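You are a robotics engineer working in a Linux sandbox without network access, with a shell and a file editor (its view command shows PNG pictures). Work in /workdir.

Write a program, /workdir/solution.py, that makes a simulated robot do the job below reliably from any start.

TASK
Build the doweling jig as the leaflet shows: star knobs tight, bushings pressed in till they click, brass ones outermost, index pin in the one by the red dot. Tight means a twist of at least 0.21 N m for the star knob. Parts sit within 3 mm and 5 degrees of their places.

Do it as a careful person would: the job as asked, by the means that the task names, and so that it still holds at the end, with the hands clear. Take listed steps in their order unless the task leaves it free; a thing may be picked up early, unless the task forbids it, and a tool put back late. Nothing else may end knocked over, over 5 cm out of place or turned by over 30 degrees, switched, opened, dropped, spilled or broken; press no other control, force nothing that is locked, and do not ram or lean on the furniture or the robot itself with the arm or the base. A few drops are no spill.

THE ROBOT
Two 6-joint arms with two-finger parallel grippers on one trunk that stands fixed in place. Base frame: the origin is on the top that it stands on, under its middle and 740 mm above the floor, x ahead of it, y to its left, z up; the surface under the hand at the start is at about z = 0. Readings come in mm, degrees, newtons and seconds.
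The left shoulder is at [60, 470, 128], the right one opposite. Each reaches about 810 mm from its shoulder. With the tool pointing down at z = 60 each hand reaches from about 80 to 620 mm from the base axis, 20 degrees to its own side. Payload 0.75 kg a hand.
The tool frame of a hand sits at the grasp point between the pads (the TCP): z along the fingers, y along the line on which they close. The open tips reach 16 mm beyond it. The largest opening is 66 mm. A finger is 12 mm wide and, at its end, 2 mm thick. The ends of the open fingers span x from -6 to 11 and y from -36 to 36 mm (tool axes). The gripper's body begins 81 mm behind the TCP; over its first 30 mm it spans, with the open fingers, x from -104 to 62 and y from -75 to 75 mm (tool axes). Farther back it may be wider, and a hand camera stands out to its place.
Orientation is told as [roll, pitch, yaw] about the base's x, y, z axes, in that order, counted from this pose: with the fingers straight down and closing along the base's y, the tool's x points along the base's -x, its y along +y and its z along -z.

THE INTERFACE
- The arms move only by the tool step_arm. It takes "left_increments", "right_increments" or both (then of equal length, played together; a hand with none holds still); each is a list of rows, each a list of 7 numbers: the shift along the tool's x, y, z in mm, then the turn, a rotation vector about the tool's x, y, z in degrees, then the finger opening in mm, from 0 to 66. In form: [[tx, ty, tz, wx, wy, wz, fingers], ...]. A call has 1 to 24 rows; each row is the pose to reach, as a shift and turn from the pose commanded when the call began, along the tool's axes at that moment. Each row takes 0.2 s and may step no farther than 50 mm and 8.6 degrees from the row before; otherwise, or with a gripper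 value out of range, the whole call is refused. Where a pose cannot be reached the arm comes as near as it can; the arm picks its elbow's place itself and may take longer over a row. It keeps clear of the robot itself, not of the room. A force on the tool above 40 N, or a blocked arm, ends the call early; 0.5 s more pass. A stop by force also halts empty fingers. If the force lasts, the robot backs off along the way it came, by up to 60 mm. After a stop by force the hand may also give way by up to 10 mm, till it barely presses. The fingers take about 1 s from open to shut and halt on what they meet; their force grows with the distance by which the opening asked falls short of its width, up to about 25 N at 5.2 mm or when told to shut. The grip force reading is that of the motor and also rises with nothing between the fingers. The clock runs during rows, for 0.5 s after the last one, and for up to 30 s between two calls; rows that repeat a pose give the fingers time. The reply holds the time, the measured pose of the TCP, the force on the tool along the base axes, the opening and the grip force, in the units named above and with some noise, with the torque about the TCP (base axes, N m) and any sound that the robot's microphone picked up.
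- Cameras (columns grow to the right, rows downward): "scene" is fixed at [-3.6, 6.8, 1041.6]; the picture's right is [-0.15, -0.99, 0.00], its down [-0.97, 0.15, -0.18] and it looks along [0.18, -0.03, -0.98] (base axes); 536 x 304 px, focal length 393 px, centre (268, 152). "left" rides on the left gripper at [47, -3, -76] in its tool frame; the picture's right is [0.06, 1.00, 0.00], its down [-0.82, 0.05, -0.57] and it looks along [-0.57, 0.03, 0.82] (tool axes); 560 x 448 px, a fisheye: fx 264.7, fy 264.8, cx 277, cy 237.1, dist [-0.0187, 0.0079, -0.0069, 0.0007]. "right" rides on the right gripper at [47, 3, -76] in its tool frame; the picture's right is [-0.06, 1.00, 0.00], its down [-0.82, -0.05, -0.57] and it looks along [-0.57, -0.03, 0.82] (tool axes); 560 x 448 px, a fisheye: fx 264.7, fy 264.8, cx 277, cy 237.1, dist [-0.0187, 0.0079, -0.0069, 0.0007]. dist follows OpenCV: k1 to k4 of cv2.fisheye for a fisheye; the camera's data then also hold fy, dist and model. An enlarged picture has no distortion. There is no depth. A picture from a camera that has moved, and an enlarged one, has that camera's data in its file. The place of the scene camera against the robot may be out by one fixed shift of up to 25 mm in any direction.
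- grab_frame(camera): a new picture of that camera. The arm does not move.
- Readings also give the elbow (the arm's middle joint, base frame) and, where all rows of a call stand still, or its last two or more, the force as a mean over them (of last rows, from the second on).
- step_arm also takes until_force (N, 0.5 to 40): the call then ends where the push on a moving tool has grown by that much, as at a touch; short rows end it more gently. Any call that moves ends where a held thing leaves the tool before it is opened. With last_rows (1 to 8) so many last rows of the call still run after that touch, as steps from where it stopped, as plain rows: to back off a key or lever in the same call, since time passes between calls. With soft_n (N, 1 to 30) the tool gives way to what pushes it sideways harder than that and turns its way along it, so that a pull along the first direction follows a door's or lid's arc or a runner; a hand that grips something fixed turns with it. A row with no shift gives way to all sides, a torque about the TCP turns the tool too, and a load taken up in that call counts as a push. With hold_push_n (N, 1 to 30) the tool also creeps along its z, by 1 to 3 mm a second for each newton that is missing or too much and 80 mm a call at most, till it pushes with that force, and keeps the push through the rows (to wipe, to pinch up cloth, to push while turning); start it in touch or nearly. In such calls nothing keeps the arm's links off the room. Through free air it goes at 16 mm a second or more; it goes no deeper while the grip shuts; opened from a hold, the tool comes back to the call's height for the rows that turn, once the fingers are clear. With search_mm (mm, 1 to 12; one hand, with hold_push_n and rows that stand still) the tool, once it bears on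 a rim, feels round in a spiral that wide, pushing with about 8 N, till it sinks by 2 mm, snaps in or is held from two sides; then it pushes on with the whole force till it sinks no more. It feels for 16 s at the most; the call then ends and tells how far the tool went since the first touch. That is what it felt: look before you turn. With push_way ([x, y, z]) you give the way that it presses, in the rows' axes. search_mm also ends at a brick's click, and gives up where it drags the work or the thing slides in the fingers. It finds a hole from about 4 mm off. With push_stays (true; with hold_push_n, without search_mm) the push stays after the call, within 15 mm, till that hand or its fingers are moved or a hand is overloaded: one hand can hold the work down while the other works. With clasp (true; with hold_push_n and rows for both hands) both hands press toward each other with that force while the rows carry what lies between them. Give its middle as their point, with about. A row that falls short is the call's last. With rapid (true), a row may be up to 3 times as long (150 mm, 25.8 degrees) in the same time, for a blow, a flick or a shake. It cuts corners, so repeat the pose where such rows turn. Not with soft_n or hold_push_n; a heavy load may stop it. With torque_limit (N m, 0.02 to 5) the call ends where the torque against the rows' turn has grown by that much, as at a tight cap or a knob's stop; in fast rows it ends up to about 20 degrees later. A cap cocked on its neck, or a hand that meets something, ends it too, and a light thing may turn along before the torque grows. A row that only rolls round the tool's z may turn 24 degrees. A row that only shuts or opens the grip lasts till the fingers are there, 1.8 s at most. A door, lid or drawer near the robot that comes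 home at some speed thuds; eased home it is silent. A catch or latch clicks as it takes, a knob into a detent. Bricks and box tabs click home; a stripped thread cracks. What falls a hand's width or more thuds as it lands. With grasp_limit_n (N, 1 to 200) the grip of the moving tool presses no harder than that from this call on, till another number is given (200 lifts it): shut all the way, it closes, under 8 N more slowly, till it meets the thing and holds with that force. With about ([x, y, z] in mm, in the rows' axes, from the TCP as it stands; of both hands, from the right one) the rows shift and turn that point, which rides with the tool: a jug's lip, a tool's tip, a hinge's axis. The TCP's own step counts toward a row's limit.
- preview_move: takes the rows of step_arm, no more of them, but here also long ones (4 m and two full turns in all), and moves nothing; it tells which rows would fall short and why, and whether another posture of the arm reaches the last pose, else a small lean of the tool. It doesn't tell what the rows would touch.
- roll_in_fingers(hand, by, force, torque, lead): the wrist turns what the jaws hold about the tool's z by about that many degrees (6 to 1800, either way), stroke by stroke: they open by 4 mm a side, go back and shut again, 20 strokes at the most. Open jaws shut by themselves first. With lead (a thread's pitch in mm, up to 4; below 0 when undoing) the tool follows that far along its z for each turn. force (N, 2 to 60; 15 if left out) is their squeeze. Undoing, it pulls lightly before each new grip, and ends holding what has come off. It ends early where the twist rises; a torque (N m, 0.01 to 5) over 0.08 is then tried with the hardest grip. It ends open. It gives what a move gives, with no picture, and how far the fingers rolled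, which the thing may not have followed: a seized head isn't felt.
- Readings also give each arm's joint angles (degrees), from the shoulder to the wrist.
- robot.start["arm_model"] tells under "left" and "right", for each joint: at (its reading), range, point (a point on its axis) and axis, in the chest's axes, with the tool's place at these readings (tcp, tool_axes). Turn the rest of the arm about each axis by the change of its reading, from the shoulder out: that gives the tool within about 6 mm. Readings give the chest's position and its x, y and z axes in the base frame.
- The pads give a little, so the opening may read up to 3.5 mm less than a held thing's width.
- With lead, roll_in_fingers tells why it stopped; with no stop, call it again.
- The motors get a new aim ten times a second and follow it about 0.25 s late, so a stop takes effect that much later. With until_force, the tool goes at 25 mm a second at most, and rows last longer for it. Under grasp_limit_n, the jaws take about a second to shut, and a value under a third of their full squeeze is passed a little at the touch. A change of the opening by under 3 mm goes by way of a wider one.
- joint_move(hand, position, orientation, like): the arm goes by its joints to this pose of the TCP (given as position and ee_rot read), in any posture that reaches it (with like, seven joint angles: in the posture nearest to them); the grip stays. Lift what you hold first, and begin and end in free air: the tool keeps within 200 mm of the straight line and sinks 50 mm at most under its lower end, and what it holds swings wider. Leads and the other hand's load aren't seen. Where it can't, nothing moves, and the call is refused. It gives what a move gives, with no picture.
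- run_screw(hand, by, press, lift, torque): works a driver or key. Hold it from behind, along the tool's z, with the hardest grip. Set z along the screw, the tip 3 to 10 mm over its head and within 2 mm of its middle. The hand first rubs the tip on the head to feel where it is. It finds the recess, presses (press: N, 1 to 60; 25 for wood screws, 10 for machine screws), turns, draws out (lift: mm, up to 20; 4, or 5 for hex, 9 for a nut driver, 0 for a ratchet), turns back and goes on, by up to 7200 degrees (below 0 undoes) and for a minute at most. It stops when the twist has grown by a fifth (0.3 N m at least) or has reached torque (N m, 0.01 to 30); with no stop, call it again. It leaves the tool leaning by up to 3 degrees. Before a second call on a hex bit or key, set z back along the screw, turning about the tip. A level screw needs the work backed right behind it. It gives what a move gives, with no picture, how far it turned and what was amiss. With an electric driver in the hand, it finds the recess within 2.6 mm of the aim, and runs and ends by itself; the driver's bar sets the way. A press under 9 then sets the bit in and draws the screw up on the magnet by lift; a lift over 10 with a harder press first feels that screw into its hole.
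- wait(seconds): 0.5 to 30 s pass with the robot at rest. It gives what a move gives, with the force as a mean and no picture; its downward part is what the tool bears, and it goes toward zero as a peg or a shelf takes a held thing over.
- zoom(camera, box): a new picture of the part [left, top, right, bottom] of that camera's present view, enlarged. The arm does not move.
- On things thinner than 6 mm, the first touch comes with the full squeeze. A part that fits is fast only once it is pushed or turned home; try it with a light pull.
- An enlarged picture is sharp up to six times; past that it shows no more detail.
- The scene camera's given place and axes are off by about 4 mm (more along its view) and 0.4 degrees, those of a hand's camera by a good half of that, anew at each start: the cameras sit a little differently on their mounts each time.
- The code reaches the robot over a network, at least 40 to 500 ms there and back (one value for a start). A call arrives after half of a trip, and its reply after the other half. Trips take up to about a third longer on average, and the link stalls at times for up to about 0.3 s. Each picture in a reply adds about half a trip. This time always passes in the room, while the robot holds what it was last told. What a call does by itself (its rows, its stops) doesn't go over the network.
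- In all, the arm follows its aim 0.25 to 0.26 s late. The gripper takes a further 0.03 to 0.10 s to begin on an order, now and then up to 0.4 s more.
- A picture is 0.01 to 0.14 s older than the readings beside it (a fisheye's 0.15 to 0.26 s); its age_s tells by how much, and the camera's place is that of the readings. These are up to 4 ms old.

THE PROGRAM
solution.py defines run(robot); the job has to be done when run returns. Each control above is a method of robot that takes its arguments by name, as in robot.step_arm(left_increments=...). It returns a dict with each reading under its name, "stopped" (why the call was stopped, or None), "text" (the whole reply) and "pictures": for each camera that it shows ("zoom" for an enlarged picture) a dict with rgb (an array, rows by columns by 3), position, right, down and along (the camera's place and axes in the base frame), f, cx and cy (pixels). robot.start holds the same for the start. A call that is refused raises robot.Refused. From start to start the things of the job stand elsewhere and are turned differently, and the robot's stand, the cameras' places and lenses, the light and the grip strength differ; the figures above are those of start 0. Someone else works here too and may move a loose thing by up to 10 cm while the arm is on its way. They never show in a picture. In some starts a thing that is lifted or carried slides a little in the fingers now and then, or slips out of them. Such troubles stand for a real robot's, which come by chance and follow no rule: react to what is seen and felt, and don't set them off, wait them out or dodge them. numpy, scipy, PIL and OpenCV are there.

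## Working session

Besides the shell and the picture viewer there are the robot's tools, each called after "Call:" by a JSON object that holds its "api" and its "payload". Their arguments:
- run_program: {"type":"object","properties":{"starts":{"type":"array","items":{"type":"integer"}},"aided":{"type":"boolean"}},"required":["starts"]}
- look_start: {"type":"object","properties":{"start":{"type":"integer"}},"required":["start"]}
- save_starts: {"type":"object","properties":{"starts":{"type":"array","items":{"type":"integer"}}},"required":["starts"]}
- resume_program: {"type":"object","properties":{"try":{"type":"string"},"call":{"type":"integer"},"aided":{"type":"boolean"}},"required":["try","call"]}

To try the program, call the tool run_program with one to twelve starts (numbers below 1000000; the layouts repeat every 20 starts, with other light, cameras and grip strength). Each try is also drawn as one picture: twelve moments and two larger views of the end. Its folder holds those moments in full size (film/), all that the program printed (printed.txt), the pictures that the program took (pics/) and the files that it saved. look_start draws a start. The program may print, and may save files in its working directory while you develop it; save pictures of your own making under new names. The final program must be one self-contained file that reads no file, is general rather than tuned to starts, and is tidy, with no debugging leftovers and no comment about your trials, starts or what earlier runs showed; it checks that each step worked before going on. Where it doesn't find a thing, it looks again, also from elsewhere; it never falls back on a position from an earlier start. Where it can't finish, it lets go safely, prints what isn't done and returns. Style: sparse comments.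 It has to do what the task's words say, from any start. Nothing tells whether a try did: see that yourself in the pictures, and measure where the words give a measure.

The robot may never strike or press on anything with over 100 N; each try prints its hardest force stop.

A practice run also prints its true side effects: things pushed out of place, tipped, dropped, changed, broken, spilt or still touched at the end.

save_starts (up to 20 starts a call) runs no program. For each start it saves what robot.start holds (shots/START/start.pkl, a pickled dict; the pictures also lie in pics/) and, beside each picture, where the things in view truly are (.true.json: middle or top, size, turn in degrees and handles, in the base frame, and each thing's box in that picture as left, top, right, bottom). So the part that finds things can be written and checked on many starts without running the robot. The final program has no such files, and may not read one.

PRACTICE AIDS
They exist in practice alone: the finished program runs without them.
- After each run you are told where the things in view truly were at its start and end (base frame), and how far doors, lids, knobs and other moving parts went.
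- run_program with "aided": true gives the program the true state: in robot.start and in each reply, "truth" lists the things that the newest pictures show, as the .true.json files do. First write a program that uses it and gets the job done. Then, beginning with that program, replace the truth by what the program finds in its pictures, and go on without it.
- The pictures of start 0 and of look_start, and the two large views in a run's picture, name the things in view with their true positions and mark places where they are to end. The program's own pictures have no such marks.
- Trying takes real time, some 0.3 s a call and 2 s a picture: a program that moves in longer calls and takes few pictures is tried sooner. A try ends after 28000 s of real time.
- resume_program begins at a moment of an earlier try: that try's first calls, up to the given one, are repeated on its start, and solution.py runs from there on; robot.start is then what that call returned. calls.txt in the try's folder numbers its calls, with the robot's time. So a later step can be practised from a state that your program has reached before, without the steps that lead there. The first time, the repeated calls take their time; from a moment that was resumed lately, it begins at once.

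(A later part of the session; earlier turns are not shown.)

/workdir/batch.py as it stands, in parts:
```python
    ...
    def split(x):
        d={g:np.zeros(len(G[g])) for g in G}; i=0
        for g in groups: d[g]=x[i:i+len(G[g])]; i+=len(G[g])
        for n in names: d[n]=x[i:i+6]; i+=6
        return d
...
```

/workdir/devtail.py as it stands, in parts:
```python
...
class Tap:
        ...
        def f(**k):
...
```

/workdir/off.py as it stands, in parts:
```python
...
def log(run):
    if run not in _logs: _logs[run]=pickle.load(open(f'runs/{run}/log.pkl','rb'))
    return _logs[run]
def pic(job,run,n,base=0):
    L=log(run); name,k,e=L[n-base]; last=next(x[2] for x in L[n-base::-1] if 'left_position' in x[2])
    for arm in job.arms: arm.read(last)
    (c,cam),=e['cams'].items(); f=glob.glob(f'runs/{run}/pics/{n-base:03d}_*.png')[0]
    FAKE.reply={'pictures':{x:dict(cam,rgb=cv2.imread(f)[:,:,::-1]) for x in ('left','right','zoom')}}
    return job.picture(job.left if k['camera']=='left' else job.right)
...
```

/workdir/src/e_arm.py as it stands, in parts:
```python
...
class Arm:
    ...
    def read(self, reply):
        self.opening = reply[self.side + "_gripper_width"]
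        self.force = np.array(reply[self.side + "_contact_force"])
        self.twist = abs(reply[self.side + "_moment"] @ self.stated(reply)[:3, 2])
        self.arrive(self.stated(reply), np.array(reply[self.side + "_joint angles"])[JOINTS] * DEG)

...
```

```bash
cd /workdir && cat src/g_*.py src/h_*.py src/i_*.py
```

```text
# ---------------------------------------------------------------- finding things

def ring(lx, ly, z, step):
    return Shape().box(lx, ly, z, z).edges(UP, step)[0][::2]


def grid(xs, ys, z):
    return np.stack(np.meshgrid(xs, ys, [z], indexing="ij"), -1)[:, :, 0]


def peaks(score, size, least, count):
    found = np.argwhere((score == ndimage.maximum_filter(score, size)) & (score > least))
    return sorted(map(tuple, found), key=lambda index: -score[index])[:count]


class Scan:
    """A wide picture, to be searched for what the known things do not explain."""

    def __init__(self, cell, view):
        self.cell, self.view = cell, view
        self.refresh()
        bright, yellow, red = view.colours()
        light = bright / np.median(bright[self.free > 0])
        paper = np.clip((light - 1) / 0.25, -1, 1) + np.clip(yellow / 0.03 + 1, -1, 1)
        self.features = {"shade": 0.5 * np.log(bright + 10), "yellow": 3 * yellow, "red": 3 * red, "paper": paper / 2,
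                         "wood": np.clip(yellow / 0.06, -1, 1), "brown": np.clip(red / 0.08, -1, 1)}

    def refresh(self):
        view = self.view
        self.camera = view.arm.camera(view.q).T
        uv = grid(np.arange(1, view.w, 4), np.arange(1, view.h, 4), 0)[..., :2].reshape(-1, 2)
        rays = view.rays(uv)
        sink = np.maximum(-rays @ self.camera[2, :3], 0.15)
        free = view.shows(uv, 6) & ~self.cell.screen(view, slack=-4)(rays * (self.camera[2, 3] / sink)[:, None])
        free = cv2.erode(free.reshape(-1, len(range(1, view.h, 4))).T.astype(np.float32), np.ones((2, 2)))
        self.free = cv2.resize(free, (view.w, view.h), interpolation=cv2.INTER_NEAREST)

    def at(self, X, names, reach):
        """These features at points of the room, and last whether the points are in sight."""
        image = np.dstack([self.features[name] * self.free for name in names] + [self.free]).astype(np.float32)
        near = np.linalg.norm((X - self.camera[:3, 3])[..., :2], axis=-1, keepdims=True) < reach
        return self.view.sample(image, self.view.project(apply(inv(self.camera), X))) * near

    def specks(self, z=12.0):
        """Small things on the table: how plainly each shows, where it is, and whether it is red."""
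        xs, ys = (c + np.arange(-420, 421, 2.0) for c in self.camera[:2, 3])
        image, score = self.at(grid(xs, ys, z), ["shade", "yellow", "red"], 410), 0
        for r in (3.5, 5.5, 8.0):
            inner, outer = cv2.GaussianBlur(image, (0, 0), 0.45 * r), cv2.GaussianBlur(image, (0, 0), 1.2)
            around = np.stack([np.roll(outer, np.rint((1.3 * r + 3) * np.array([np.cos(a), np.sin(a)])).astype(int),
                                       (0, 1)) for a in np.arange(12) * np.pi / 6])
            seen = around[..., 3] > 0.97
            contrast = np.sort(np.where(seen, np.linalg.norm((around - inner)[..., :3], axis=-1), 9), 0)[2]
            bare = np.where(seen, around[..., 1], 0).sum(0) < 0.03 * seen.sum(0)
            score = np.maximum(score, contrast * (inner[..., 3] > 0.97) * (seen.sum(0) > 7) * bare)
        eye, found = self.camera[:3, 3], []
        for i, j in peaks(score, 17, 0.15, 8):
            red = image[i, j, 2] > 0.45
            ray = np.array([xs[i], ys[j], z]) - eye
            found.append((score[i, j], eye + ray * ((38 if red else z) - eye[2]) / ray[2], red))
        return found


def pooled(scans, X, name, reach):
    """A feature's mean over all scans that show the points, and whether any does."""
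    total = sum(scan.at(X, [name], reach) for scan in scans)
    return total / np.maximum(total[..., 1:], 1)


def hunt(scans, name, inside, outside, yaws, reach=520.0, span=((-60, 620), (-600, 600)), step=4.0):
    """The places, best first, where a feature is high at the inside points and low at the outside ones."""
    pad = int(np.linalg.norm(outside[:, :2], axis=1).max() / step) + 2
    xs, ys = (np.arange(lo - pad * step, hi + pad * step, step) for lo, hi in span)
    layers = {z: pooled(scans, grid(xs, ys, z), name, reach) for z in {*inside[:, 2], *outside[:, 2]}}
    n, m, scores = len(xs) - 2 * pad, len(ys) - 2 * pad, []
    for yaw in yaws:
        score = 0
        for sign, points in ((1, inside), (-1, outside)):
            cells = np.rint(points @ yawed(yaw).T / step).astype(int) + pad
            total = sum(layers[z][i:i + n, j:j + m] for z, (i, j, _) in zip(points[:, 2], cells)) / len(points)
            score = score + np.where(total[..., 1] > 0.65, sign * total[..., 0] / (0.3 + 0.7 * total[..., 1]), -9)
        scores.append(score)
    scores = np.array(scores)
    return [(scores[:, i, j].max(), flat(xs[i + pad], ys[j + pad], 0, yaws[scores[:, i, j].argmax()]))
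            for i, j in peaks(scores.max(0), int(pad * 0.7) * 2 + 1, 0.6, 3)]


def hunt_slabs(scans, name, lx, ly, top):
    inside = np.vstack([ring(lx - 10, ly - 10, z, lx / 8) for z in (0.2 * top, 0.8 * top)])
    outside = ring(lx + 12 + top, ly + 12 + top, top / 2, lx / 16)
    return hunt(scans, name, inside, outside, np.arange(0, 180, 4))


def hunt_leaflets(scans):
    sides = [(0, y, z) for z in (10, 70, 140) for y in (-1, 1)]
    inside = apply(SLOPE, [(0, y, z) for z in (6, 70, 140) for y in np.linspace(-203, 203, 9)])
    outside = np.vstack([[(-8, y, 0) for y in np.linspace(-200, 200, 14)],
                         *(apply(SLOPE, np.multiply(sides, [1, y, 1])) for y in (219, 235))])
    return hunt(scans, "paper", inside.round(), outside.round(), np.arange(-30, 31, 2), 700, ((280, 640), (-400, 900)))


# ---------------------------------------------------------------- moving about

CRUISE, FAR_EDGE = 84.0, 600.0
OPEN_SPOTS = list(product((210.0, 290.0), (0.0, -130.0, 130.0, -250.0, 250.0)))
LEANS = (0, 10, -10, 20, -20, 30, -30, 45, -45)
UNFIT = 90.0


class Mover(Cell):
    """Chooses poses and ways that keep the hands clear of things."""

    def room(self, X, skip=()):
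        """How far each point keeps from the things and the walls."""
        room = np.minimum(X[..., 1] - self.wall, FAR_EDGE - X[..., 0])
        for shape, T in self.solids(skip):
            room = np.minimum(room, shape.distance(apply(inv(T), X)))
        return room

    def costs(self, arm, poses, opening, skip=()):
        """How awkward these poses of the hand are; from UNFIT on they won't do."""
        hand = hand_cloud(opening)
        X = np.array([apply(T, hand) for T in poses])
        room = np.minimum(self.room(X, skip), 4 * X[..., 2] + 4).min(1)
        slack = np.array([arm.slack(T) for T in poses])
        roll = np.array([max(abs(arm.roll(T)), abs(arm.posture(T)[3])) for T in poses])
        lean = np.array([180 - tilt_of(T) for T in poses])
        return (2.5 * lack(room, 9) + 0.3 * lack(slack, 20) + 0.02 * roll + 0.5 * lean
                + 100 * ((room < 1) | (slack < 0) | (roll > 164) | (lean > 62)))

    def travel(self, arm, goal, opening=None):
        self.park(self.left if arm is self.right else self.right)
        self.cross(arm, goal, opening)

    def park(self, arm):
        if not arm.parked:
            self.cross(arm, facing([310, np.sign(arm.shoulder[1]) * 410, 215], 0))
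        arm.parked = True

    def cross(self, arm, goal, opening=None):
        """Up, across and down to the goal."""
        X, start, arm.parked = hand_cloud(max(arm.asked, opening or 0)), arm.T, False
        if arm.held:
            X = np.vstack([X, apply(arm.held.local, arm.held.shape.cloud())])
        a, b = (arm.eased(raised(T, lack(apply(T, X)[:, 2].min(), CRUISE))) for T in (start, goal))
        routes = [[start, goal]] * bool(apart(start, goal) < 70) + [[start, a, b, goal]]
        for spot in sorted(OPEN_SPOTS, key=lambda p: apart(flat(*p, 0), a) + apart(flat(*p, 0), b)):
            p = [*spot, max(a[2, 3], b[2, 3])]
            routes.append([start, a, *(facing(p, arm.bearing(p) + arm.roll(T)) for T in (a, b)), b, goal])
        best = None
        for route in routes:
            path = [start] + [arm.eased(T) for A, B in pairwise(route) for T in arm.line(A, B)[1:]]
            room = self.room(np.array([apply(T, X) for T in path]), [arm.held]).min(1)
            squeeze = lack(room.min(), min(room[0] - 2, room[-1] - 2, 12))
            if best is None or squeeze < best[0] - 1:
                best = squeeze, path
            if not squeeze:
                break
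        arm.follow(best[1], opening=opening, rest=2)
        if np.linalg.norm(gap(arm.T, best[1][-1])[:3]) > 12:
            raise Trouble(f"the {arm.side} arm fell short of {goal[:3, 3].round()}")

    def overlook(self, arm, X, z):
        """Takes the hand to about this height, where its camera sees the points well."""
        middle, poses, extra = X.mean(0), [], []
        inward = unit([250 - middle[0], 0.5 * arm.shoulder[1] - middle[1], 0])
        for shift, roll in product((0, 50, 110), range(-135, 136, 45)):
            p = np.array([*middle[:2], z]) + shift * inward
            heading = arm.bearing(p) + roll
            poses.append(arm.eased(facing(p + 20 * yawed(heading)[:, 0], heading)))
            seen = apply(inv(poses[-1]), X)
            shown = arm.fisheye.shows(arm.fisheye.project(apply(inv(arm.mount), seen)), 12)
            shown &= ~behind_fingers(arm.mount[:3, 3], seen, arm.opening if arm.held else OPEN)
            extra.append(0.15 * shift + 60 * (1 - shown.mean()) + 0.02 * abs(roll - arm.roll(arm.T)))
        costs = self.costs(arm, poses, OPEN, [arm.held]) + extra
        self.travel(arm, poses[costs.argmin()], None if arm.held else OPEN)

    def nearest_arm(self, p):
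        holding = [arm for arm in self.arms if arm.held and np.linalg.norm((p - arm.shoulder)[:2]) < 640]
        return min(holding or self.arms, key=lambda arm: np.linalg.norm(p - arm.shoulder))

    def best_turn(self, arm, part, grip, target):
        """The cost and the turn about its own axis with which a part, gripped so, is best set at the target."""
        turns = range(0, 360, part.kind.period if part.kind.big else 15)
        poses = [target @ flat(0, 0, lack(part.kind.height - part.kind.depth, 2), deg) @ inv(grip) for deg in turns]
        costs = self.costs(arm, poses, part.kind.opening, [part])
        return costs.min(), turns[costs.argmin()]

    def best_grasp(self, part, target, leans=LEANS):
        """The arm and the grip that serve best to take a part to the target, or None."""
        kind, T, options = part.kind, part.T, []
        level = 0 if kind.period else np.arctan2(T[2, 1], T[2, 0]) / DEG
        for arm, lean in product(self.arms, leans):
            if np.linalg.norm((T[:3, 3] - arm.shoulder)[:2]) > 720 or any(cost < abs(lean) for cost, *_ in options):
                continue
            turns = level + np.arange(0, 360, min(kind.period, 180) or 15)
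            grips = [kind.grip(lean) @ flat(0, 0, 0, -deg) for deg in turns]
            poses = [T @ inv(grip) for grip in grips]
            costs = self.costs(arm, poses, kind.opening, [part]) + [40 * abs(P[2, 1]) * (not kind.big) for P in poses]
            for k in np.argsort(costs)[:1 + kind.big]:
                onward = self.best_turn(arm, part, grips[k], target)[0] if costs[k] < UNFIT else UNFIT
                if onward < UNFIT:
                    options.append((costs[k] + onward, arm, grips[k], turns[k]))
        return min(options, key=lambda option: option[0])[1:] if options else None


# ---------------------------------------------------------------- looking round

VANTAGES = [(300, 400, 105), (170, 130, 70), (330, 300, 20), (250, 130, -30), (60, 160, -80), (200, 200, -115)]
BENCH_X, BENCH_Y = np.arange(-100, 640, 4.0), np.arange(-620, 620, 4.0)


class Finder(Mover):
    """Finds the parts, and learns from them how the hands truly stand."""

    def __init__(self, robot):
        super().__init__(robot)
        self.block, self.fence, self.plate, self.stand, self.pin = map(self.add, (BLOCK, FENCE, PLATE, STAND, PIN))
        self.washers, self.knobs = [self.add(WASHER) for _ in range(2)], [self.add(KNOB) for _ in range(2)]
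        self.steel = [self.add(BUSHING, "steel bushing") for _ in STEEL_X]
        self.brass = [self.add(BUSHING, "brass bushing") for _ in BRASS_X]
        self.clutter = np.zeros((len(BENCH_X), len(BENCH_Y)), bool)

    @property
    def jig(self):
        """The part that shows where the jig is."""
        return self.plate if self.plate.known and self.plate.parent is self.fence else self.fence

    def vantage(self, arm, x, y, roll):
        side = np.sign(arm.shoulder[1])
        p = [x, side * y, 290]
        self.travel(arm, arm.eased(facing(p, arm.bearing(p) + side * roll)), None if arm.held else OPEN)
        return self.picture(arm)

    def survey(self):
        slabs, scans = (self.block, self.fence, self.plate), []
        for arm in (self.right, self.left):
            for vantage in VANTAGES:
                view = self.vantage(arm, *vantage)
                if vantage is VANTAGES[0]:
                    self.find_fingers(view)
                for part in slabs:
                    if part.known:
                        self.match(view, part, least=0.85, noise=ROUGH)
                scans.append(Scan(self, view))
                for part in slabs:
                    if not part.known:
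                        self.spot_slab(scans[-1], part, 0.9, ROUGH)
        for scan, part in product(scans[::-1], slabs):
            if part.known:
                self.match(scan.view, part, least=0.85, noise=FAIR)
        self.map_bench(scans)
        for part in slabs:
            if not part.known:
                self.find(part)
        self.find_washers(scans)
        self.find_bushings()
        self.find_loose(scans, [part for part in (*self.knobs, self.pin) if not part.known])

    def map_bench(self, scans):
        """Notes the leaflets, the wall and the wooden rests."""
        for scan in scans:
            scan.refresh()
        self.fixtures += [(LEAFLET, T) for score, T in hunt_leaflets(scans) if score > 0.8]
        for scan in scans:
            scan.refresh()
        ys = np.arange(-520, -900, -6.0)
        total = pooled(scans[:len(VANTAGES)], grid(np.arange(200, 520, 8.0), ys, 0), "wood", 600).sum(0)
        tone = total[:, 0] / (total[:, 1] + 1e-3)
        self.wall = min(self.wall, ys[np.argmax(tone > tone[0] / 2)] + 20)
        wood = pooled(scans, grid(BENCH_X, BENCH_Y, 8), "wood", 330)[..., 0]
        self.clutter = ndimage.binary_opening(wood > 0.3, np.ones((2, 2)))

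    def spot_slab(self, scan, part, least, noise=EXACT):
        """Looks for the block, the fence or the plate in one wide picture."""
        kind, top, spread = part.kind, part.kind.height, doubt([50, 50, 0.2], [0.1, 0.1, 4])
        if part.parent is self.fence:
            top = FENCE_H + PLATE_H
        elif kind is PLATE:
            top, spread = 21, doubt([50, 50, 4], [6, 2.5, 4])
        lx, ly = 2 * kind.shape.boxes[0][1][:2]
        for score, T in hunt_slabs([scan], "brown" if kind is PLATE else "wood", lx, ly, top):
            guesses = [raised(T, top) @ flat(0, 0, 0, deg) for deg in range(0, kind.period, 180) if score > 1.1]
            fits = [(self.trial(scan.view, kind, guess, spread, 5), guess) for guess in guesses]
            fit, guess = max(fits, key=lambda pair: pair[0].merit if pair[0] else 0, default=(None, None))
            if fit and fit.bears_out(least):
                part.put(None, guess, spread)
                self.take_in(scan.view, part, fit, noise)
                scan.refresh()
                return True
        return False

    def adopt(self, view, part, parent, guesses, spread, least):
        """Takes the part to be at the best of these poses on its parent, if the picture bears that out."""
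        frames = [parent.frame() @ T if parent else Frame(T) for T in guesses]
        fits = [self.trial(view, part.kind, frame, spread, 6) for frame in frames]
        fit, guess = max(zip(fits, guesses), key=lambda pair: pair[0].merit if pair[0] else 0)
        if fit and fit.bears_out(least):
            part.put(parent, guess, spread)
            self.take_in(view, part, fit)
        return part.known

    def tint(self, view, T, radius):
        """Yellowness and redness on a ring round a part's top."""
        X = apply(inv(view.arm.camera(view.q).T) @ T, [radius * yawed(deg)[0] for deg in range(0, 360, 10)])
        return np.median(view.sample(np.dstack(view.colours()[1:]), view.project(X)[None])[0], 0)

    def find_washers(self, scans):
        for _, T in hunt_slabs(scans, "wood", 90, 40, STAND.height):
            guess = raised(T, STAND.height)
            arm, X = self.nearest_arm(T[:3, 3]), apply(guess, 1.3 * STAND.shape.cloud())
            self.overlook(arm, X, 150)
            view = self.picture(arm, X)
            if self.adopt(view, self.stand, None, [guess], doubt([5, 5, 0.3], [0.1, 0.1, 4]), 0.6):
                for washer, x in zip(self.washers, PEGS_X):
                    self.adopt(view, washer, self.stand, [pose([x, 0, PEG_TOP - STAND.height])], doubt([1, 1, 0.5], 1), 0.5)
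                return

    def find_bushings(self):
        arm = self.nearest_arm(self.block.T[:3, 3])
        self.overlook(arm, self.block.cloud(), 190)
        self.sight(arm, self.block)
        view, found = self.picture(arm, self.block.cloud()), []
        self.match(view, self.block)
        for x, y in POCKETS:
            if not self.pin.known and self.tint(view, self.block.T @ pose([x, y, 16]), 3)[1] > 0.15:
                self.adopt(view, self.pin, self.block, [pose([x, y, 16])], doubt([0.7, 0.7, 1], 1.5), 0.4)
                continue
            T = pose([x, y, HEAD_H])
            fit = self.trial(view, BUSHING, self.block.frame() @ T, doubt([0.5, 0.5, 0.3], 1), 6)
            found.append((fit.quality if fit else 0, self.tint(view, self.block.T @ T, 6.3)[0], T))
        found = sorted(found, key=lambda entry: -entry[0])[:len(self.steel + self.brass)]
        print("   pockets", [(round(float(q), 2), round(float(y), 2)) for q, y, _ in found])
        for part, (quality, _, T) in zip(self.steel + self.brass, sorted(found, key=lambda entry: entry[1])):
            part.put(self.block, T, doubt([0.5, 0.5, 0.3], 1))

    def find_loose(self, scans, parts):
        """Looks closely at the specks in these scans till the parts are found."""
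        for scan in scans:
            scan.refresh()
        tried = []
        for _, p, red in sorted((speck for scan in scans for speck in scan.specks()), key=lambda speck: -speck[0]):
            wanted = [part for part in parts if not part.known and (part.kind is PIN) == red]
            arm = self.nearest_arm(p)
            if (not wanted or abs(p[1]) > 560 or np.linalg.norm((p - arm.shoulder)[:2]) > 660 or self.room(p) < 3
                    or any(np.linalg.norm((p - other)[:2]) < 25 for other in tried) or len(tried) > 3 + len(parts)):
                continue
            tried.append(p)
            kind = wanted[0].kind
            self.overlook(arm, ball(p, 30), 150)
            guesses = [flat(*p[:2], kind.height, deg) for deg in range(0, kind.period or 1, 20)]
            self.adopt(self.picture(arm, ball(p, 35)), wanted[0], None, guesses, doubt([6, 6, 0.3], [0.5, 0.5, 7]), 0.6)

    def find(self, part):
        """Looks for a lost part where it was last, then from all round."""
        for attempt in range(len(VANTAGES) + 1):
            p = np.array([250.0, 0, 0]) if part.last is None else part.last[:3, 3]
            arm = self.nearest_arm(p)
            if attempt:
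                view = self.vantage(arm, *VANTAGES[attempt - 1])
            else:
                self.overlook(arm, ball(p * [1, 1, 0], 120), 270)
                view = self.picture(arm)
            if part.kind.big:
                self.spot_slab(Scan(self, view), part, 0.8)
            else:
                self.find_loose([Scan(self, view)], [part])
            if part.known:
                return
        raise Trouble(f"the {part.name} is nowhere to be seen")

    def sight(self, arm, part, upset=NUDGED):
        """Makes sure that a part is where it is thought to be, and measures it."""
        view = self.picture(arm, None if part.kind.big else np.vstack([ball(p, 9) for p in part.cloud()]))
        if not self.match(view, part, upset):
            (part.root if part.kind.big else part).lose()
            raise Trouble(f"the {part.name} is not where it was")
        return view
```

```bash
cd /workdir && cat src/j_*.py; cat t2.py; cat data.py; cat stops.py tile.py
```

```text
# ---------------------------------------------------------------- the job

TRIES = 5
TIGHT = 0.28
FINGERTIP = np.array([0, 0, TIP_Z])


class Job(Finder):
    """The steps of the leaflet."""

    def free_map(self, skip):
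        """How far each spot of the bench lies from what stands on it."""
        taken = self.clutter | np.any([self.room(grid(BENCH_X, BENCH_Y, z), skip) < 2 for z in (6, 18, 35)], 0)
        return 4 * ndimage.distance_transform_edt(~taken)

    def choose_site(self):
        """A pose for the fence where both hands reach the studs and the knobs can be turned."""
        sites = [flat(x, y, FENCE_H, deg) for x, y, deg in product(range(170, 340, 8), range(-104, 105, 8), range(0, 360, 10))]
        sites = np.array([self.fence.T, self.fence.T @ flat(0, 0, 0, 180)] + sites)
        outline = [(x, y, 0) for x in np.linspace(-130, 130, 14) for y in (-40, -11, 18)]
        X = np.array([(STUD_X, 0, 0), (-STUD_X, 0, 0)] + outline) @ sites[:, :3, :3].transpose(0, 2, 1) + sites[:, None, :3, 3]
        cells = [(X[..., 0] - BENCH_X[0]) / 4, (X[..., 1] - BENCH_Y[0]) / 4]
        low = ndimage.map_coordinates(self.free_map([self.fence]), cells, order=1).min(1)
        high = self.room(X[:, :2] + [0, 0, 135]).min(1)
        left, right = (np.linalg.norm((X - arm.shoulder)[..., :2], axis=2) for arm in self.arms)
        costs = (2 * lack(low, 28) + 40 * lack(low, 10) + 0.7 * lack(high, 140) + 10 * lack(high, 105)
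                 + lack(540, right[:, :2].max(1)) + 10 * lack(564, right[:, :2].max(1)) + 0.1 * right[:, 2:].mean(1)
                 + 0.5 * lack(555, left[:, :2].max(1)) + 10 * lack(600, left[:, :2].max(1)))
        costs[:2] -= 15
        k = costs.argmin()
        print("   site", k, sites[k][:2, 3], round(yaw_of(sites[k])), "cost %.0f low %.0f high %.0f left %.0f right %.0f" % (costs[k], low[k], high[k], left[k, :2].max(), right[k, :2].max()))
        return sites[k]

    def free_spot(self, arm, part):
        """A pose on the bench where the part can be put down and taken up again at ease."""
        X = grid(BENCH_X, BENCH_Y, 0)
        reach = np.linalg.norm((X - arm.shoulder)[..., :2], axis=2)
        need = np.linalg.norm(part.shape.cloud()[:, :2], axis=1).max() + 35
        costs = (5 * lack(self.free_map([part]), need) + lack(self.room(X + [0, 0, 120], [part]), 140) + lack(reach, 290)
                 + lack(480, reach) + 5 * lack(450, abs(X[..., 1])) + 0.05 * np.linalg.norm(X - part.T[:3, 3], axis=2))
        return flat(*X.reshape(-1, 3)[costs.argmin(), :2], part.kind.height, yaw_of(part.T))

    # ---- taking up and putting down

    def locate(self, part):
        if not part.placed:
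            self.find(part.root if part.known else part)

    def fetch(self, part, target, leans=LEANS):
        """The arm that holds the part, which is taken up first if need be."""
        if part.known and isinstance(part.parent, Arm):
            return part.parent
        self.locate(part)
        grasp = self.best_grasp(part, target, leans)
        if grasp is None:
            raise Trouble(f"no hand can take the {part.name} to its place")
        arm, grip, deg = grasp
        if not part.kind.big:
            part.turn(deg)
            grip = grip @ flat(0, 0, 0, deg)
        self.take(arm, part, grip)
        return arm

    def take(self, arm, part, grip):
        kind = part.kind

        def goal(mm=0.0):
            return raised(part.T @ inv(grip), mm)
        self.travel(arm, goal(kind.depth + 20), kind.opening)
        if part.parent is self.block:
            self.sight(arm, self.block)
        self.sight(arm, part)
        over = arm.eased(goal(kind.depth + 6))
        arm.follow(arm.line(arm.T, over) + arm.line(over, arm.short_of(goal(), 5))[1:], 12)
        arm.aim(goal(), FINGERTIP, 0.6)
        for _ in range(2):
            if arm.T[2, 3] > goal(1)[2, 3]:
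                arm.dip(goal(), FINGERTIP, touching=True)
        miss = gap(goal(), arm.T)
        if np.linalg.norm(miss[:3]) > 4:
            raise Trouble(f"the fingers did not get round the {part.name}")
        arm.fingers(0)
        if not arm.grips(kind):
            arm.fingers(kind.opening)
            part.lose()
            raise Trouble(f"the fingers missed the {part.name}")
        part.hand_to(arm, doubt([0.7, 0.7 + abs(miss[1]), 0.7], [1, 2, 2]))
        arm.held = part
        arm.rise(kind.draw + 6, 8, rest=2)
        self.check_grip(arm)

    def check_grip(self, arm, around=()):
        """Measures how the held part lies between the fingers."""
        part = arm.held
        part.loosen([0.15, 0.1, 0.15], [0.2, 0.5, 0.2])
        view = self.picture(arm, None if part.kind.big else np.vstack([*(ball(p, 5) for p in part.cloud()), *around]))
        if not arm.grips(part.kind) or not (self.match(view, part, SLID) or self.match(view, part, 6 * SLID)):
            raise Trouble(f"the {part.name} has slipped in the fingers")
        return view

    def let_go(self, arm):
        part = arm.held
        part.hand_to(None, doubt([1, 1, 2], 1))
        arm.held = None
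        arm.fingers(part.kind.opening)

    def put_down(self, arm, target):
        part = arm.held
        deg = self.best_turn(arm, part, part.local, target)[1]

        def goal(mm):
            return raised(target @ flat(0, 0, 0, deg) @ inv(part.local), mm)
        self.travel(arm, goal(45))
        self.check_grip(arm)
        arm.go(goal(5), 10)
        arm.go(goal(-2), 3, touching=True)
        self.let_go(arm)
        part.rests()
        arm.rise(part.kind.depth + 25, rest=2)
        self.sight(arm, part)

    # ---- fitting

    def enter(self, arm, seat, deg=None):
        """Lines the held part up with its seat on the fence and starts it in. Gives the tool's pose by height."""
        part, kind = arm.held, arm.held.kind
        self.locate(self.jig)
        if deg is None:
            cost, deg = self.best_turn(arm, part, part.local, self.fence.T @ seat)
            if cost >= UNFIT:
                self.put_down(arm, self.free_spot(arm, part))
                raise Trouble(f"the {part.name} cannot be set in with this grip")

        def goal(mm=0.0):
            return raised(self.fence.T @ seat @ flat(0, 0, 0, deg) @ inv(part.local), kind.entry + mm)

        def depth():
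            return (apply(goal(), tip) - apply(arm.T, tip))[2]
        # The plate would hide the fence from straight above.
        aside = self.fence.T[:3, 1] * np.sign(self.fence.T[:3, 1] @ (arm.shoulder - self.fence.T[:3, 3])) * 60 * kind.big
        self.travel(arm, pose(aside) @ goal(24))
        self.sight(arm, self.jig)
        if kind.big:
            self.check_grip(arm)
            arm.go(arm.eased(goal(20)), 20)
        arm.go(arm.short_of(goal(), 6), 12, rest=2)
        self.match(self.check_grip(arm, [ball(apply(self.fence.T @ seat, [0, 0, -kind.height / 2]), 24)]), self.jig)
        tip = apply(part.local, [0, 0, -kind.height])
        if np.linalg.norm(gap(arm.T, arm.short_of(goal(), 6))[:3]) > 3.5 or depth() > -2:
            arm.go(arm.short_of(goal(), 6), 6)
        arm.aim(goal(), tip, 0.3, 0.2 if kind.big else 3)
        report(arm, goal(), tip, "aimed")
        arm.dip(goal(-3.5), tip, touching=True)
        report(arm, goal(), tip, "dipped")
        for mm in (0.9, 1.6) * (kind is not KNOB):
            if depth() < 2.2:
                arm.wiggle(goal(), tip, mm)
                report(arm, goal(), tip, "wiggled")
        if depth() < 2.0 and kind is not KNOB:
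            self.fence.loosen([1, 1, 0], [0, 0, 0.5])
            raise Trouble(f"the {part.name} did not go in")
        return goal

    def leave(self, arm, seat, play):
        """Lets go of a part in its seat and looks whether it sits there."""
        part = arm.held
        self.let_go(arm)
        part.put(self.fence, seat, play)
        self.fence.loosen([1, 1, 0], [0, 0, 0.5])
        arm.rise(part.kind.depth + 18, 8, rest=2)
        self.sight(arm, self.jig)
        if not part.kind.big:
            self.sight(arm, part, None)

    def lay_fence(self):
        self.locate(self.fence)
        site = self.choose_site()
        if self.fence.parent or apart(site, self.fence.T) > 1 or abs(wrap(yaw_of(inv(site) @ self.fence.T), 180)) > 1:
            self.put_down(self.fetch(self.fence, site), site)
        if abs(yaw_of(inv(site) @ self.fence.T)) > 90:
            self.fence.turn(180)

    def fit_plate(self):
        seat = pose([0, -STUD_Y, PLATE_H])
        self.locate(self.fence)
        arm = self.fetch(self.plate, self.fence.T @ seat)
        goal = self.enter(arm, seat)
        arm.go(goal(-PLATE.entry - 1.5), 4, touching=True)
        report(arm, goal(-PLATE.entry), FINGERTIP, "down")
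        self.leave(arm, seat, doubt([0.3, 0.3, 0.2], [0.2, 0.1, 0.15]))

    def fit_washer(self, washer, x):
        seat = pose([x, 0, PLATE_H + WASHER.height])
        self.locate(self.jig)
        arm = self.fetch(washer, self.fence.T @ seat)
        goal = self.enter(arm, seat)
        arm.go(goal(3 - WASHER.entry), 3, touching=True)
        self.leave(arm, seat, doubt([0.3, 0.3, 0.3], 0.5))

    def sweep(self, arm, seat, skip):
        """The widest range of the wrist's roll in which the hand turns freely over a stud."""
        p, rolls = (self.fence.T @ seat)[:3, 3], np.arange(-160, 161, 10)
        X = np.array([apply(facing(p, arm.bearing(p) + roll), hand_cloud(KNOB.opening)) for roll in rolls])
        runs, count = ndimage.label(self.room(X, skip).min(1) > 4)
        free = max((rolls[runs == k] for k in range(1, count + 1)), key=len, default=[0])
        if np.ptp(free) < 70:
            raise Trouble("there is no room to turn the knob")
        return free[0], free[-1]

    def fit_knob(self, knob, x):
        seat = pose([x, 0, PLATE_H + WASHER.height + KNOB.height])
        self.locate(self.jig)
        self.locate(knob)
        target = self.fence.T @ seat
        if not knob.parent and self.best_grasp(knob, target, [0]) is None:
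            spot = self.free_spot(self.nearest_arm(knob.T[:3, 3]), knob)
            self.put_down(self.fetch(knob, spot), spot)
        arm = self.fetch(knob, target, [0])
        low, high = self.sweep(arm, seat, [knob, *self.washers])
        upright = facing(target[:3, 3], arm.bearing(target[:3, 3]) + high - 4)
        self.enter(arm, seat, yaw_of(inv(target) @ upright @ knob.local))
        self.tighten(arm, seat, low, high)
        knob.put(arm, pose(knob.local[:3, 3], knob.local[:3, :3]), doubt(2, 5))
        self.fence.loosen([2, 2, 0], [0, 0, 2])
        self.leave(arm, inv(self.fence.T) @ flat(*(self.fence.T @ seat)[:3, 3], yaw_of(knob.T)), doubt([0.3, 0.3, 1], [0.5, 0.5, 15]))

    def tighten(self, arm, seat, low, high):
        turned, snug, idle, peak = 0.0, 0, [0.04], 0.0
        while peak < TIGHT + np.median(idle):
            roll = arm.roll(arm.T)
            if turned > 2600 or snug > 14:
                self.let_go(arm)
                raise Trouble("the star knob does not get tight")
            if roll - low < 12:
                arm.asked = KNOB.opening
                arm.spin(-60 * ((high - roll + 5) // 60), wait=4)
                idle.append(arm.twist)
                arm.fingers(0)
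                print("   regrip", arm.T[:3, 3], arm.opening, "idle", round(arm.twist, 2), idle[-1], arm.force)
                continue
            if snug:
                arm.spin(4, 2)
                peak, snug = max(peak, arm.twist), snug + 1 if snug < 3 or peak > 0.12 else 0
                print("   step %.2f" % arm.twist, end="")
            else:
                deg = min(roll - low, 299)
                snug = int(bool(arm.spin(deg, 13, lead=deg / 360 * PITCH, torque_limit=0.1)["stopped"]))
                print("   stroke", round(turned + roll - arm.roll(arm.T)), arm.T[:3, 3], "twist %.2f" % arm.twist, arm.force)
                if snug:
                    arm.play([arm.q], push=5)
            turned += roll - arm.roll(arm.T)
        print("   tight after", round(turned))

    def fit_bushing(self, bushing, x):
        seat = pose([x, SEAT_Y - STUD_Y, PLATE_H + HEAD_H])
        self.locate(self.jig)
        arm = self.fetch(bushing, self.fence.T @ seat)
        goal, clicks = self.enter(arm, seat), self.clicks
        arm.go(goal(-9), 3, touching=True)
        for push in (6, 12, 20):
            if self.clicks == clicks:
                arm.go(goal(-BUSHING.entry), 2, push=push)
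                report(arm, goal(-BUSHING.entry), FINGERTIP, "push %d" % push)
        arm.play([arm.q])
        self.leave(arm, seat, doubt([0.15, 0.15, 1.5], 0.5))
        print("   height %.1f" % (bushing.local[2, 3] - seat[2, 3]), "click", self.clicks - clicks)

    def fit_pin(self):
        seat = pose([BRASS_X[1], SEAT_Y - STUD_Y, PLATE_H + HEAD_H + PIN_HEAD_H])
        self.locate(self.jig)
        arm = self.fetch(self.pin, self.fence.T @ seat)
        goal = self.enter(arm, seat)
        arm.go(goal(-PIN.entry - 1), 3, touching=True)
        report(arm, goal(-PIN.entry), FINGERTIP, "down")
        self.leave(arm, seat, doubt([0.2, 0.2, 1.5], 0.7))
        print("   height %.1f" % (self.pin.local[2, 3] - seat[2, 3]))

    # ---- the whole

    def recover(self):
        """Notes what has left the fingers and takes the hands up."""
        self.call("wait", seconds=1)
        for arm in self.arms:
            if arm.held and not arm.grips(arm.held.kind):
                part = arm.held
                self.let_go(arm)
                part.lose()
            if arm.T[2, 3] < 130:
                arm.rise(30, 8)

    def persist(self, step, *arguments):
        for left in reversed(range(TRIES)):
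            try:
                return step(*arguments)
            except Trouble as trouble:
                if not left:
                    raise
                print(f"Trying again: {trouble}.")
                self.recover()

    def steps(self):
        studs = (STUD_X, -STUD_X)
        return ([("looking round", self.survey), ("fence", self.lay_fence), ("plate", self.fit_plate)]
                + [("washer", self.fit_washer, *pair) for pair in zip(self.washers, studs)]
                + [("star knob", self.fit_knob, *pair) for pair in zip(self.knobs, studs)]
                + [(part.name, self.fit_bushing, part, x) for part, x in zip(self.steel + self.brass, STEEL_X + BRASS_X)]
                + [("index pin", self.fit_pin)])


def run(robot):
    job = Job(robot)
    steps = job.steps()
    try:
        while steps:
            job.persist(*steps[0][1:])
            steps.pop(0)
        print("The jig is built.")
    except Trouble as trouble:
        print(f"Stopped: {trouble}. Not done: {', '.join(step[0] for step in steps)}.")
    for arm in job.arms:
        job.park(arm)
exec(open('off.py').read())
for run,tag,n,i in (('014_start12',40,38,0),('014_start12',40,40,1),('014_start20',55,41,0),('014_start24',51,48,0)):
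    j=ck(run,tag if os.path.exists(f'runs/{run}/ck_{tag}.pkl') else tag-1); v=pic(j,run,n); k=j.knobs[i]; out=[]
    for sc in (1,1.01,1.02,1.03,1.04):
        sh=Shape().rim(0,0,0,14.3*sc,1.08).rim(0,0,-1.5,16*sc,1.17,True).rim(0,0,-11.4,16*sc,1.17).drum(0,0,14.7,-11.4,-1.5).drum(0,0,13.2,-11.4,0)
        kind=Kind('k',sh,24); T=flat(*k.T[:2,3],24,yaw_of(k.T))
        f=j.trial(v,kind,Frame(T),doubt([1,1,8],[.5,.5,2]),6,[k]); out.append('%.2f %s z%.1f'%(sc,info(f),(v.arm.camera(v.q).T@f.T)[2,3]))
    print(out)
for run,tag,n in (('014_start12',40,34),('014_start20',54,37),('014_start24',51,36)):
    j=ck(run,tag); v=pic(j,run,n); j.match(v,j.block); o=[]
    for b in j.steel+j.brass:
        X=apply(inv(v.arm.camera(v.q).T)@b.T,[r*yawed(d)[0] for d in range(0,360,20) for r in (1.5,3,4.5,6,7.5)])
        y=v.sample(np.dstack(v.colours()[1:]),v.project(X)[None])[0][:,0]; o.append(np.r_[y.mean(),np.percentile(y,75)])
    print(*o)
import pickle,glob,cv2,numpy as np,re
def load(run):
    L=pickle.load(open(f'{run}/log.pkl','rb'))
    fs=sorted(f for f in glob.glob(f'{run}/pics/*.png') if not f.split('/')[-1].startswith('000_'))
    out=[];i=0;last=L[0][2]
    for name,k,e in L:
        if 'left_position' in e: last=e
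        for c,cam in e.get('cams',{}).items():
            p=dict(cam); p['file']=fs[i]; p['hand']=k['camera']; p['read']=last; p['kind']=c; i+=1
            out.append(p)
    return L,out
def rgb(p): return cv2.imread(p['file'])[:,:,::-1].copy()
import pickle,sys,numpy as np
for run in sys.argv[1:]:
    L=pickle.load(open(f'runs/{run}/log.pkl','rb'))
    for i,(n,k,e) in enumerate(L):
        if e.get('stopped') and 'torque' not in e['stopped']:
            s='left' if 'left_increments' in k else 'right'; p=next(x[2] for x in L[i-1::-1] if 'left_position' in x[2])
            print(i,s,e['stopped'][:60],'from',p[s+'_position'],'at',e[s+'_position'],e[s+'_ee_rot'],'q',e[s+'_joint angles'],'elbow',e[s+'_elbow'],'F',e[s+'_contact_force'])
import sys,cv2,numpy as np
out=sys.argv[1]; nc=int(sys.argv[2]); fs=[f for f in sys.argv[3:] if __import__("os").path.exists(f)]
ims=[cv2.imread(f) for f in fs]
h=max(i.shape[0] for i in ims); w=max(i.shape[1] for i in ims)
T=[]
for f,i in zip(fs,ims):
    i=cv2.copyMakeBorder(i,0,h-i.shape[0],0,w-i.shape[1],0)
    cv2.putText(i,f.split('/')[-1][:-4],(3,14),0,0.5,(0,255,255),1)
    T.append(i)
while len(T)%nc: T.append(np.zeros_like(T[0]))
m=np.vstack([np.hstack(T[r:r+nc]) for r in range(0,len(T),nc)])
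W=int(__import__("os").environ.get("W",1300)); s=min(1,W/m.shape[1],W/m.shape[0])
if s<1: m=cv2.resize(m,None,fx=s,fy=s,interpolation=cv2.INTER_AREA)
cv2.imwrite(out,m)
```

```bash
cd /workdir && ls runs | tail -5 && ls runs/014_start12 runs/014_start12/pics | head -120 | tr '\n' ' '; echo; head -60 runs/014_start12/calls.txt | cut -c1-100
```

```text
013_start36
013_start39
014_start12
014_start20
014_start24
runs/014_start12: calls.txt ck_0.pkl ck_40.pkl ck_56.pkl ck_77.pkl ck_77_r.pkl ck_79_r.pkl ck_81_r.pkl ck_82_r.pkl detail.txt film film.png fit0003.jpg fit0005.jpg fit0007.jpg fit0009.jpg fit0011.jpg fit0013.jpg fit0017.jpg fit0019.jpg fit0021.jpg fit0023.jpg fit0025.jpg fit0027.jpg fit0029.jpg fit0033.jpg fit0034.jpg fit0036.jpg fit0038.jpg fit0040.jpg fit0042.jpg fit0049.jpg fit0051.jpg fit0056.jpg fit0059.jpg fit0066.jpg fit0068.jpg fit0069.jpg fit0072.jpg fit0077.jpg log.pkl pics printed.txt solution.py  runs/014_start12/pics: 000_left.json 000_left.png 000_right.json 000_right.png 000_scene.json 000_scene.png 004_right.json 004_right.png 007_right.json 007_right.png 009_right.json 009_right.png 012_right.json 012_right.png 014_right.json 014_right.png 017_right.json 017_right.png 022_left.json 022_left.png 025_left.json 025_left.png 027_left.json 027_left.png 030_left.json 030_left.png 032_left.json 032_left.png 035_left.json 035_left.png 037_zoom.json 037_zoom.png 043_right.json 043_right.png 044_zoom.json 044_zoom.png 047_zoom.json 047_zoom.png 049_zoom.json 049_zoom.png 052_zoom.json 052_zoom.png 055_right.json 055_right.png 063_right.json 063_right.png 066_right.json 066_right.png 072_right.json 072_right.png 076_left.json 076_left.png 085_left.json 085_left.png 087_left.json 087_left.png 088_left.json 088_left.png 092_left.json 092_left.png 098_left.json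 098_left.png 
1 3.7 s step_arm
2 7.8 s step_arm
3 8.0 s grab_frame
4 13.0 s step_arm
5 13.2 s grab_frame
6 17.0 s step_arm
7 17.2 s grab_frame
8 21.5 s step_arm
9 21.6 s grab_frame
10 25.9 s step_arm
11 26.1 s grab_frame
12 28.7 s step_arm
13 29.0 s grab_frame
14 33.4 s step_arm
15 37.5 s step_arm
16 41.6 s step_arm
17 41.8 s grab_frame
18 46.3 s step_arm
19 46.4 s grab_frame
20 49.7 s step_arm
21 49.9 s grab_frame
22 54.4 s step_arm
23 54.5 s grab_frame
24 58.7 s step_arm
25 58.9 s grab_frame
26 61.5 s step_arm
27 61.7 s grab_frame
28 66.4 s step_arm
29 66.6 s zoom
30 70.5 s step_arm
31 74.0 s step_arm
32 76.7 s step_arm
33 76.9 s grab_frame
34 77.2 s zoom
35 83.5 s step_arm
36 83.7 s zoom
37 87.0 s step_arm
38 87.2 s zoom
39 90.0 s step_arm
40 90.2 s zoom
41 96.0 s step_arm
42 96.2 s grab_frame
43 98.2 s step_arm
44 99.9 s step_arm
45 101.6 s step_arm
46 103.3 s step_arm
47 104.8 s step_arm
48 106.7 s step_arm
49 106.9 s grab_frame
50 111.5 s step_arm
51 111.7 s grab_frame
52 114.3 s step_arm
53 116.2 s step_arm
54 117.5 s step_arm
55 119.8 s step_arm
56 120.0 s grab_frame
57 124.2 s step_arm
58 128.5 s step_arm
59 128.7 s grab_frame
60 130.7 s step_arm
```

```bash
cd /workdir && python - <<'E'
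s=open('off.py').read()
s=s.replace("f=glob.glob(f'runs/{run}/pics/{n-base:03d}_*.png')[0]","f=picfile(run,n-base)")
s=s.replace("def pic(job","def picfile(run,n):\n    fs=sorted((f for f in glob.glob(f'runs/{run}/pics/*.png') if not f.split('/')[-1].startswith('000_')),key=lambda f:int(f.split('/')[-1].split('_')[0]))\n    total=sum(bool(x[2].get('cams')) for x in log(run)); fs=fs[len(fs)-total:] if len(fs)>total else fs\n    return fs[sum(bool(x[2].get('cams')) for x in log(run)[:n])]\ndef pic(job")
open('off.py','w').write(s)
E
ls runs/014_start2[04]/*.pkl; python t2.py; cat runs/014_start12/detail.txt | cut -c1-220
```

```text
runs/014_start20/ck_0.pkl
runs/014_start20/ck_100.pkl
runs/014_start20/ck_125_r.pkl
runs/014_start20/ck_143_r.pkl
runs/014_start20/ck_161_r.pkl
runs/014_start20/ck_181_r.pkl
runs/014_start20/ck_54.pkl
runs/014_start20/ck_72.pkl
runs/014_start20/log.pkl
runs/014_start24/ck_0.pkl
runs/014_start24/ck_101_r.pkl
runs/014_start24/ck_102_r.pkl
runs/014_start24/ck_51.pkl
runs/014_start24/ck_71.pkl
runs/014_start24/ck_97.pkl
runs/014_start24/ck_97_r.pkl
runs/014_start24/ck_99_r.pkl
runs/014_start24/log.pkl
['1.00 q0.83 n208 s2 z23.5', '1.01 q0.82 n211 s2 z21.3', '1.02 q0.79 n216 s2 z19.2', '1.03 q0.78 n218 s2 z17.0', '1.04 q0.78 n219 s3 z14.8']
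['1.00 q0.73 n178 s4 z23.4', '1.01 q0.73 n180 s4 z21.3', '1.02 q0.73 n182 s5 z19.2', '1.03 q0.74 n182 s6 z17.2', '1.04 q0.73 n186 s6 z15.0']
['1.00 q0.78 n143 s1 z22.5', '1.01 q0.75 n147 s1 z20.4', '1.02 q0.72 n152 s1 z18.4', '1.03 q0.72 n153 s1 z16.4', '1.04 q0.72 n153 s2 z14.3']
['1.00 q0.65 n181 s1 z22.1', '1.01 q0.61 n182 s0 z20.1', '1.02 q0.61 n181 s1 z18.0', '1.03 q0.61 n184 s1 z16.0', '1.04 q0.63 n186 s2 z13.9']
[0.03 0.07] [0.02 0.06] [0.18 0.36] [0.08 0.13] [0.1  0.19] [0.36 0.45]
[0.04 0.1 ] [0.03 0.06] [0.04 0.07] [0.16 0.28] [0.06 0.12] [0.34 0.39]
[0.08 0.08] [-0.02 -0.02] [0.09 0.1 ] [-0.02 -0.02] [-0.02 -0.02] [-0.02 -0.02]
 == step 0 survey call 0 t 0
  #5 trial bushing block q0.98 n83 s4
  #5 trial fence q0.94 n95 s0
  #7 match bushing block ok  q1.00 n66 s2 [-5.  -5.3  1.5]
  #7 match fence ok  q1.00 n52 s3 [-0.7  0.8 -0.2]
  #9 match bushing block ok  q1.00 n38 s1 [1.  0.5 0. ]
  #9 match fence ok  q0.97 n62 s2 [ 0.7 -0.1  0.1]
  #11 match fence ok  q0.97 n79 s1 [-1.  -0.1 -0.8]
  #13 match bushing block ok  q1.00 n49 s0 [ 0.2  0.2 -0.1]
  #13 match fence ok  q1.00 n60 s1 [ 0.3  0.1 -0.1]
  #19 match bushing block ok  q0.95 n41 s1 [ 7.9  7.3 -8.9]
  #19 match fence ok  q0.96 n91 s1 [ 0.8 -1.3 -0.2]
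  #21 match bushing block ok  q1.00 n32 s3 [ 3.8 -5.1  4.7]
  #21 match fence BAD q0.71 n87 s1 [0. 0. 0.]
  #21 trial plate q0.66 n168 s1
  #21 trial plate q0.94 n171 s0
  #23 match bushing block ok  q1.00 n48 s2 [0.5 0.9 2.7]
  #23 match fence ok  q1.00 n65 s1 [ 0.8 -0.3 -0.3]
  #23 match plate ok  q1.00 n62 s2 [ 0.5 -0.2  0.5]
  #25 match fence ok  q0.98 n58 s1 [-1.1 -0.5 -0.5]
  #27 match bushing block ok  q1.00 n21 s0 [-0.4 -0.4  0.4]
  #27 match fence ok  q0.95 n66 s0 [ 0.1 -0.2  0. ]
  #27 match plate ok  q0.96 n104 s2 [-0.5 -0.2 -0.6]
  #27 match bushing block ok  q1.00 n21 s0 [-0.2 -0.1 -0.1]
  #27 match fence ok  q0.95 n66 s0 [ 0.3 -0.1  0. ]
  #27 match plate ok  q0.96 n104 s1 [-0.2 -0.1 -0.4]
  #25 match fence ok  q0.98 n58 s0 [-0.2  0.  -0.1]
  #23 match bushing block ok  q1.00 n48 s1 [-0.1  0.9 -0. ]
  #23 match fence ok  q1.00 n65 s0 [ 0.1 -0.1 -0.1]
  #23 match plate ok  q1.00 n62 s3 [0.3 0.2 0.6]
  #21 match bushing block ok  q1.00 n32 s2 [ 0.5 -0.2  1. ]
  #21 match fence BAD q0.71 n87 s0 [0. 0. 0.]
  #21 match plate ok  q0.94 n171 s0 [-0.2 -0.1 -0.1]
  #19 match bushing block ok  q0.95 n41 s2 [ 0.1 -0.5  0.6]
  #19 match fence ok  q0.97 n91 s1 [ 0.  -0.3 -0.2]
  #19 match plate ok  q0.94 n50 s4 [-0.2 -0.3  0.1]
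  #17 match plate ok  q0.89 n124 s0 [-0.1 -0.  -0.2]
  #13 match bushing block ok  q1.00 n49 s0 [ 0.3 -0.3 -0. ]
  #13 match fence ok  q1.00 n62 s1 [0.1 0.3 0.1]
  #11 match fence ok  q0.97 n79 s1 [-0.9  0.3 -0.3]
  #9 match bushing block ok  q1.00 n36 s0 [ 0.2 -0.2  0.1]
  #9 match fence ok  q0.97 n62 s1 [0.2 0.1 0.1]
  #9 match plate ok  q0.90 n60 s0 [-0.1  0.1 -0.1]
  #7 match bushing block ok  q1.00 n66 s1 [-0.6  0.   0.4]
  #7 match fence ok  q1.00 n51 s2 [-0.3  0.1  0.4]
  #7 match plate BAD q0.84 n25 s0 [0. 0. 0.]
  #5 match bushing block ok  q0.96 n83 s1 [-0.1 -0.2  0.3]
  #5 match fence ok  q0.95 n95 s0 [0.  0.1 0. ]
  #5 match plate BAD q0.78 n27 s0 [0. 0. 0.]
  #3 match bushing block ok  q1.00 n28 s0 [ 0.  -0.1  0.2]
  #29 trial washer stand q1.00 n100 s1
  #29 trial washer q0.77 n77 s1
  #29 trial washer q0.83 n82 s1
  #33 match bushing block ok  q1.00 n96 s0 [ 0.1 -0.3 -0.3]
  #34 match bushing block ok  q1.00 n119 s0 [0.  0.  0.1]
  #34 trial bushing q0.26 n43 s2
  #34 trial bushing q0.70 n44 s0
  #34 trial bushing q0.24 n44 s3
  #34 trial bushing q0.81 n42 s0
  #34 trial bushing q0.80 n44 s0
  #34 trial bushing q0.64 n44 s1
  #34 trial bushing q0.81 n43 s0
  #34 trial bushing q0.70 n43 s1
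   pockets [(0.81, 0.25), (0.81, -0.02), (0.8, 0.02), (0.7, 0.03), (0.7, -0.02), (0.64, -0.01)]
  #36 trial index pin q1.00 n65 s0
  #38 trial star knob q0.23 n217 s7
  #38 trial star knob q0.82 n208 s20
  #38 trial star knob q0.81 n208 s16
  #40 trial star knob q0.72 n178 s20
  #40 trial star knob q0.73 n177 s18
  #40 trial star knob q0.72 n177 s11
  found [('bushing', [303, -265, 36]), ('fence', [242, 52, 30]), ('plate', [355, 300, 23]), ('washer ', [239, 274, 10]), ('index p', [401, -301, 47]), ('washer', [238, 248, 26]), ('washer', [239, 299, 26]), ('star kn', [
 == step 1 lay_fence call 40 t 90
   site 9004 [242. -48.] 20 cost 48 low 76 high 141 left 561 right 539
  #42 match fence ok  q0.93 n184 s0 [ 0.  -0.1 -0.2]
  #49 match fence ok  q0.91 n219 s1 [0.3 0.6 0.2] grip [ 4.4 -0.  -4.4] tilt 1.1
  #51 match fence ok  q0.85 n219 s1 / q0.87 n221 s0 [ 0.2  0.1 -0. ] grip [ 4.3 -0.  -4.4] tilt 0.8
  #56 match fence ok  q0.95 n174 s1 [-0.5 -0.5 -0.2]
 == step 2 fit_plate call 56 t 120
  #59 match plate ok  q1.00 n234 s7 [1.3 0.5 0.9]
  #66 match plate ok  q1.00 n271 s3 [-0.8  1.1 -0. ] grip [ 4.6 -0.1  5.1] tilt 0.9
  #68 match fence ok  q0.86 n79 s0 / q0.86 n79 s0 [-0.   0.1 -0.1]
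  #69 match plate ok  q0.99 n271 s0 [-0. -0. -0.] grip [ 4.6 -0.1  5.1] tilt 1.0
  #72 match plate ok  q0.98 n271 s0 [ 0.  0. -0.] grip [ 4.6 -0.1  5.1] tilt 1.0
  #72 aimed [ 0.  -0.6  5.1] [ 0.4  0.1 -0.1] F [  8.6 -27.3  -1.7] w 57.6
  #73 dipped [-0.  -0.8 -2.8] [-0.   0.1 -0. ] F [ 1.7 -3.1  3.6] w 57.6
  #74 down [0.2 0.  0.6] [ 0.1  0.  -0.1] F [-1.3  1.3  3.9] w 57.6
  #77 match plate ok  q0.99 n226 s0 [-0.1 -0.3  0.2]
 == step 3 fit_washer call 77 t 158
Trying again: no hand can take the washer to its place.
Trying again: no hand can take the washer to its place.
Trying again: no hand can take the washer to its place.
Trying again: no hand can take the washer to its place.
Stopped: no hand can take the washer to its place. Not done: washer, washer, star knob, star knob, steel bushing, steel bushing, steel bushing, steel bushing, brass bushing, brass bushing, index pin.
sim 176 s real 216 s cpu 18 s
```

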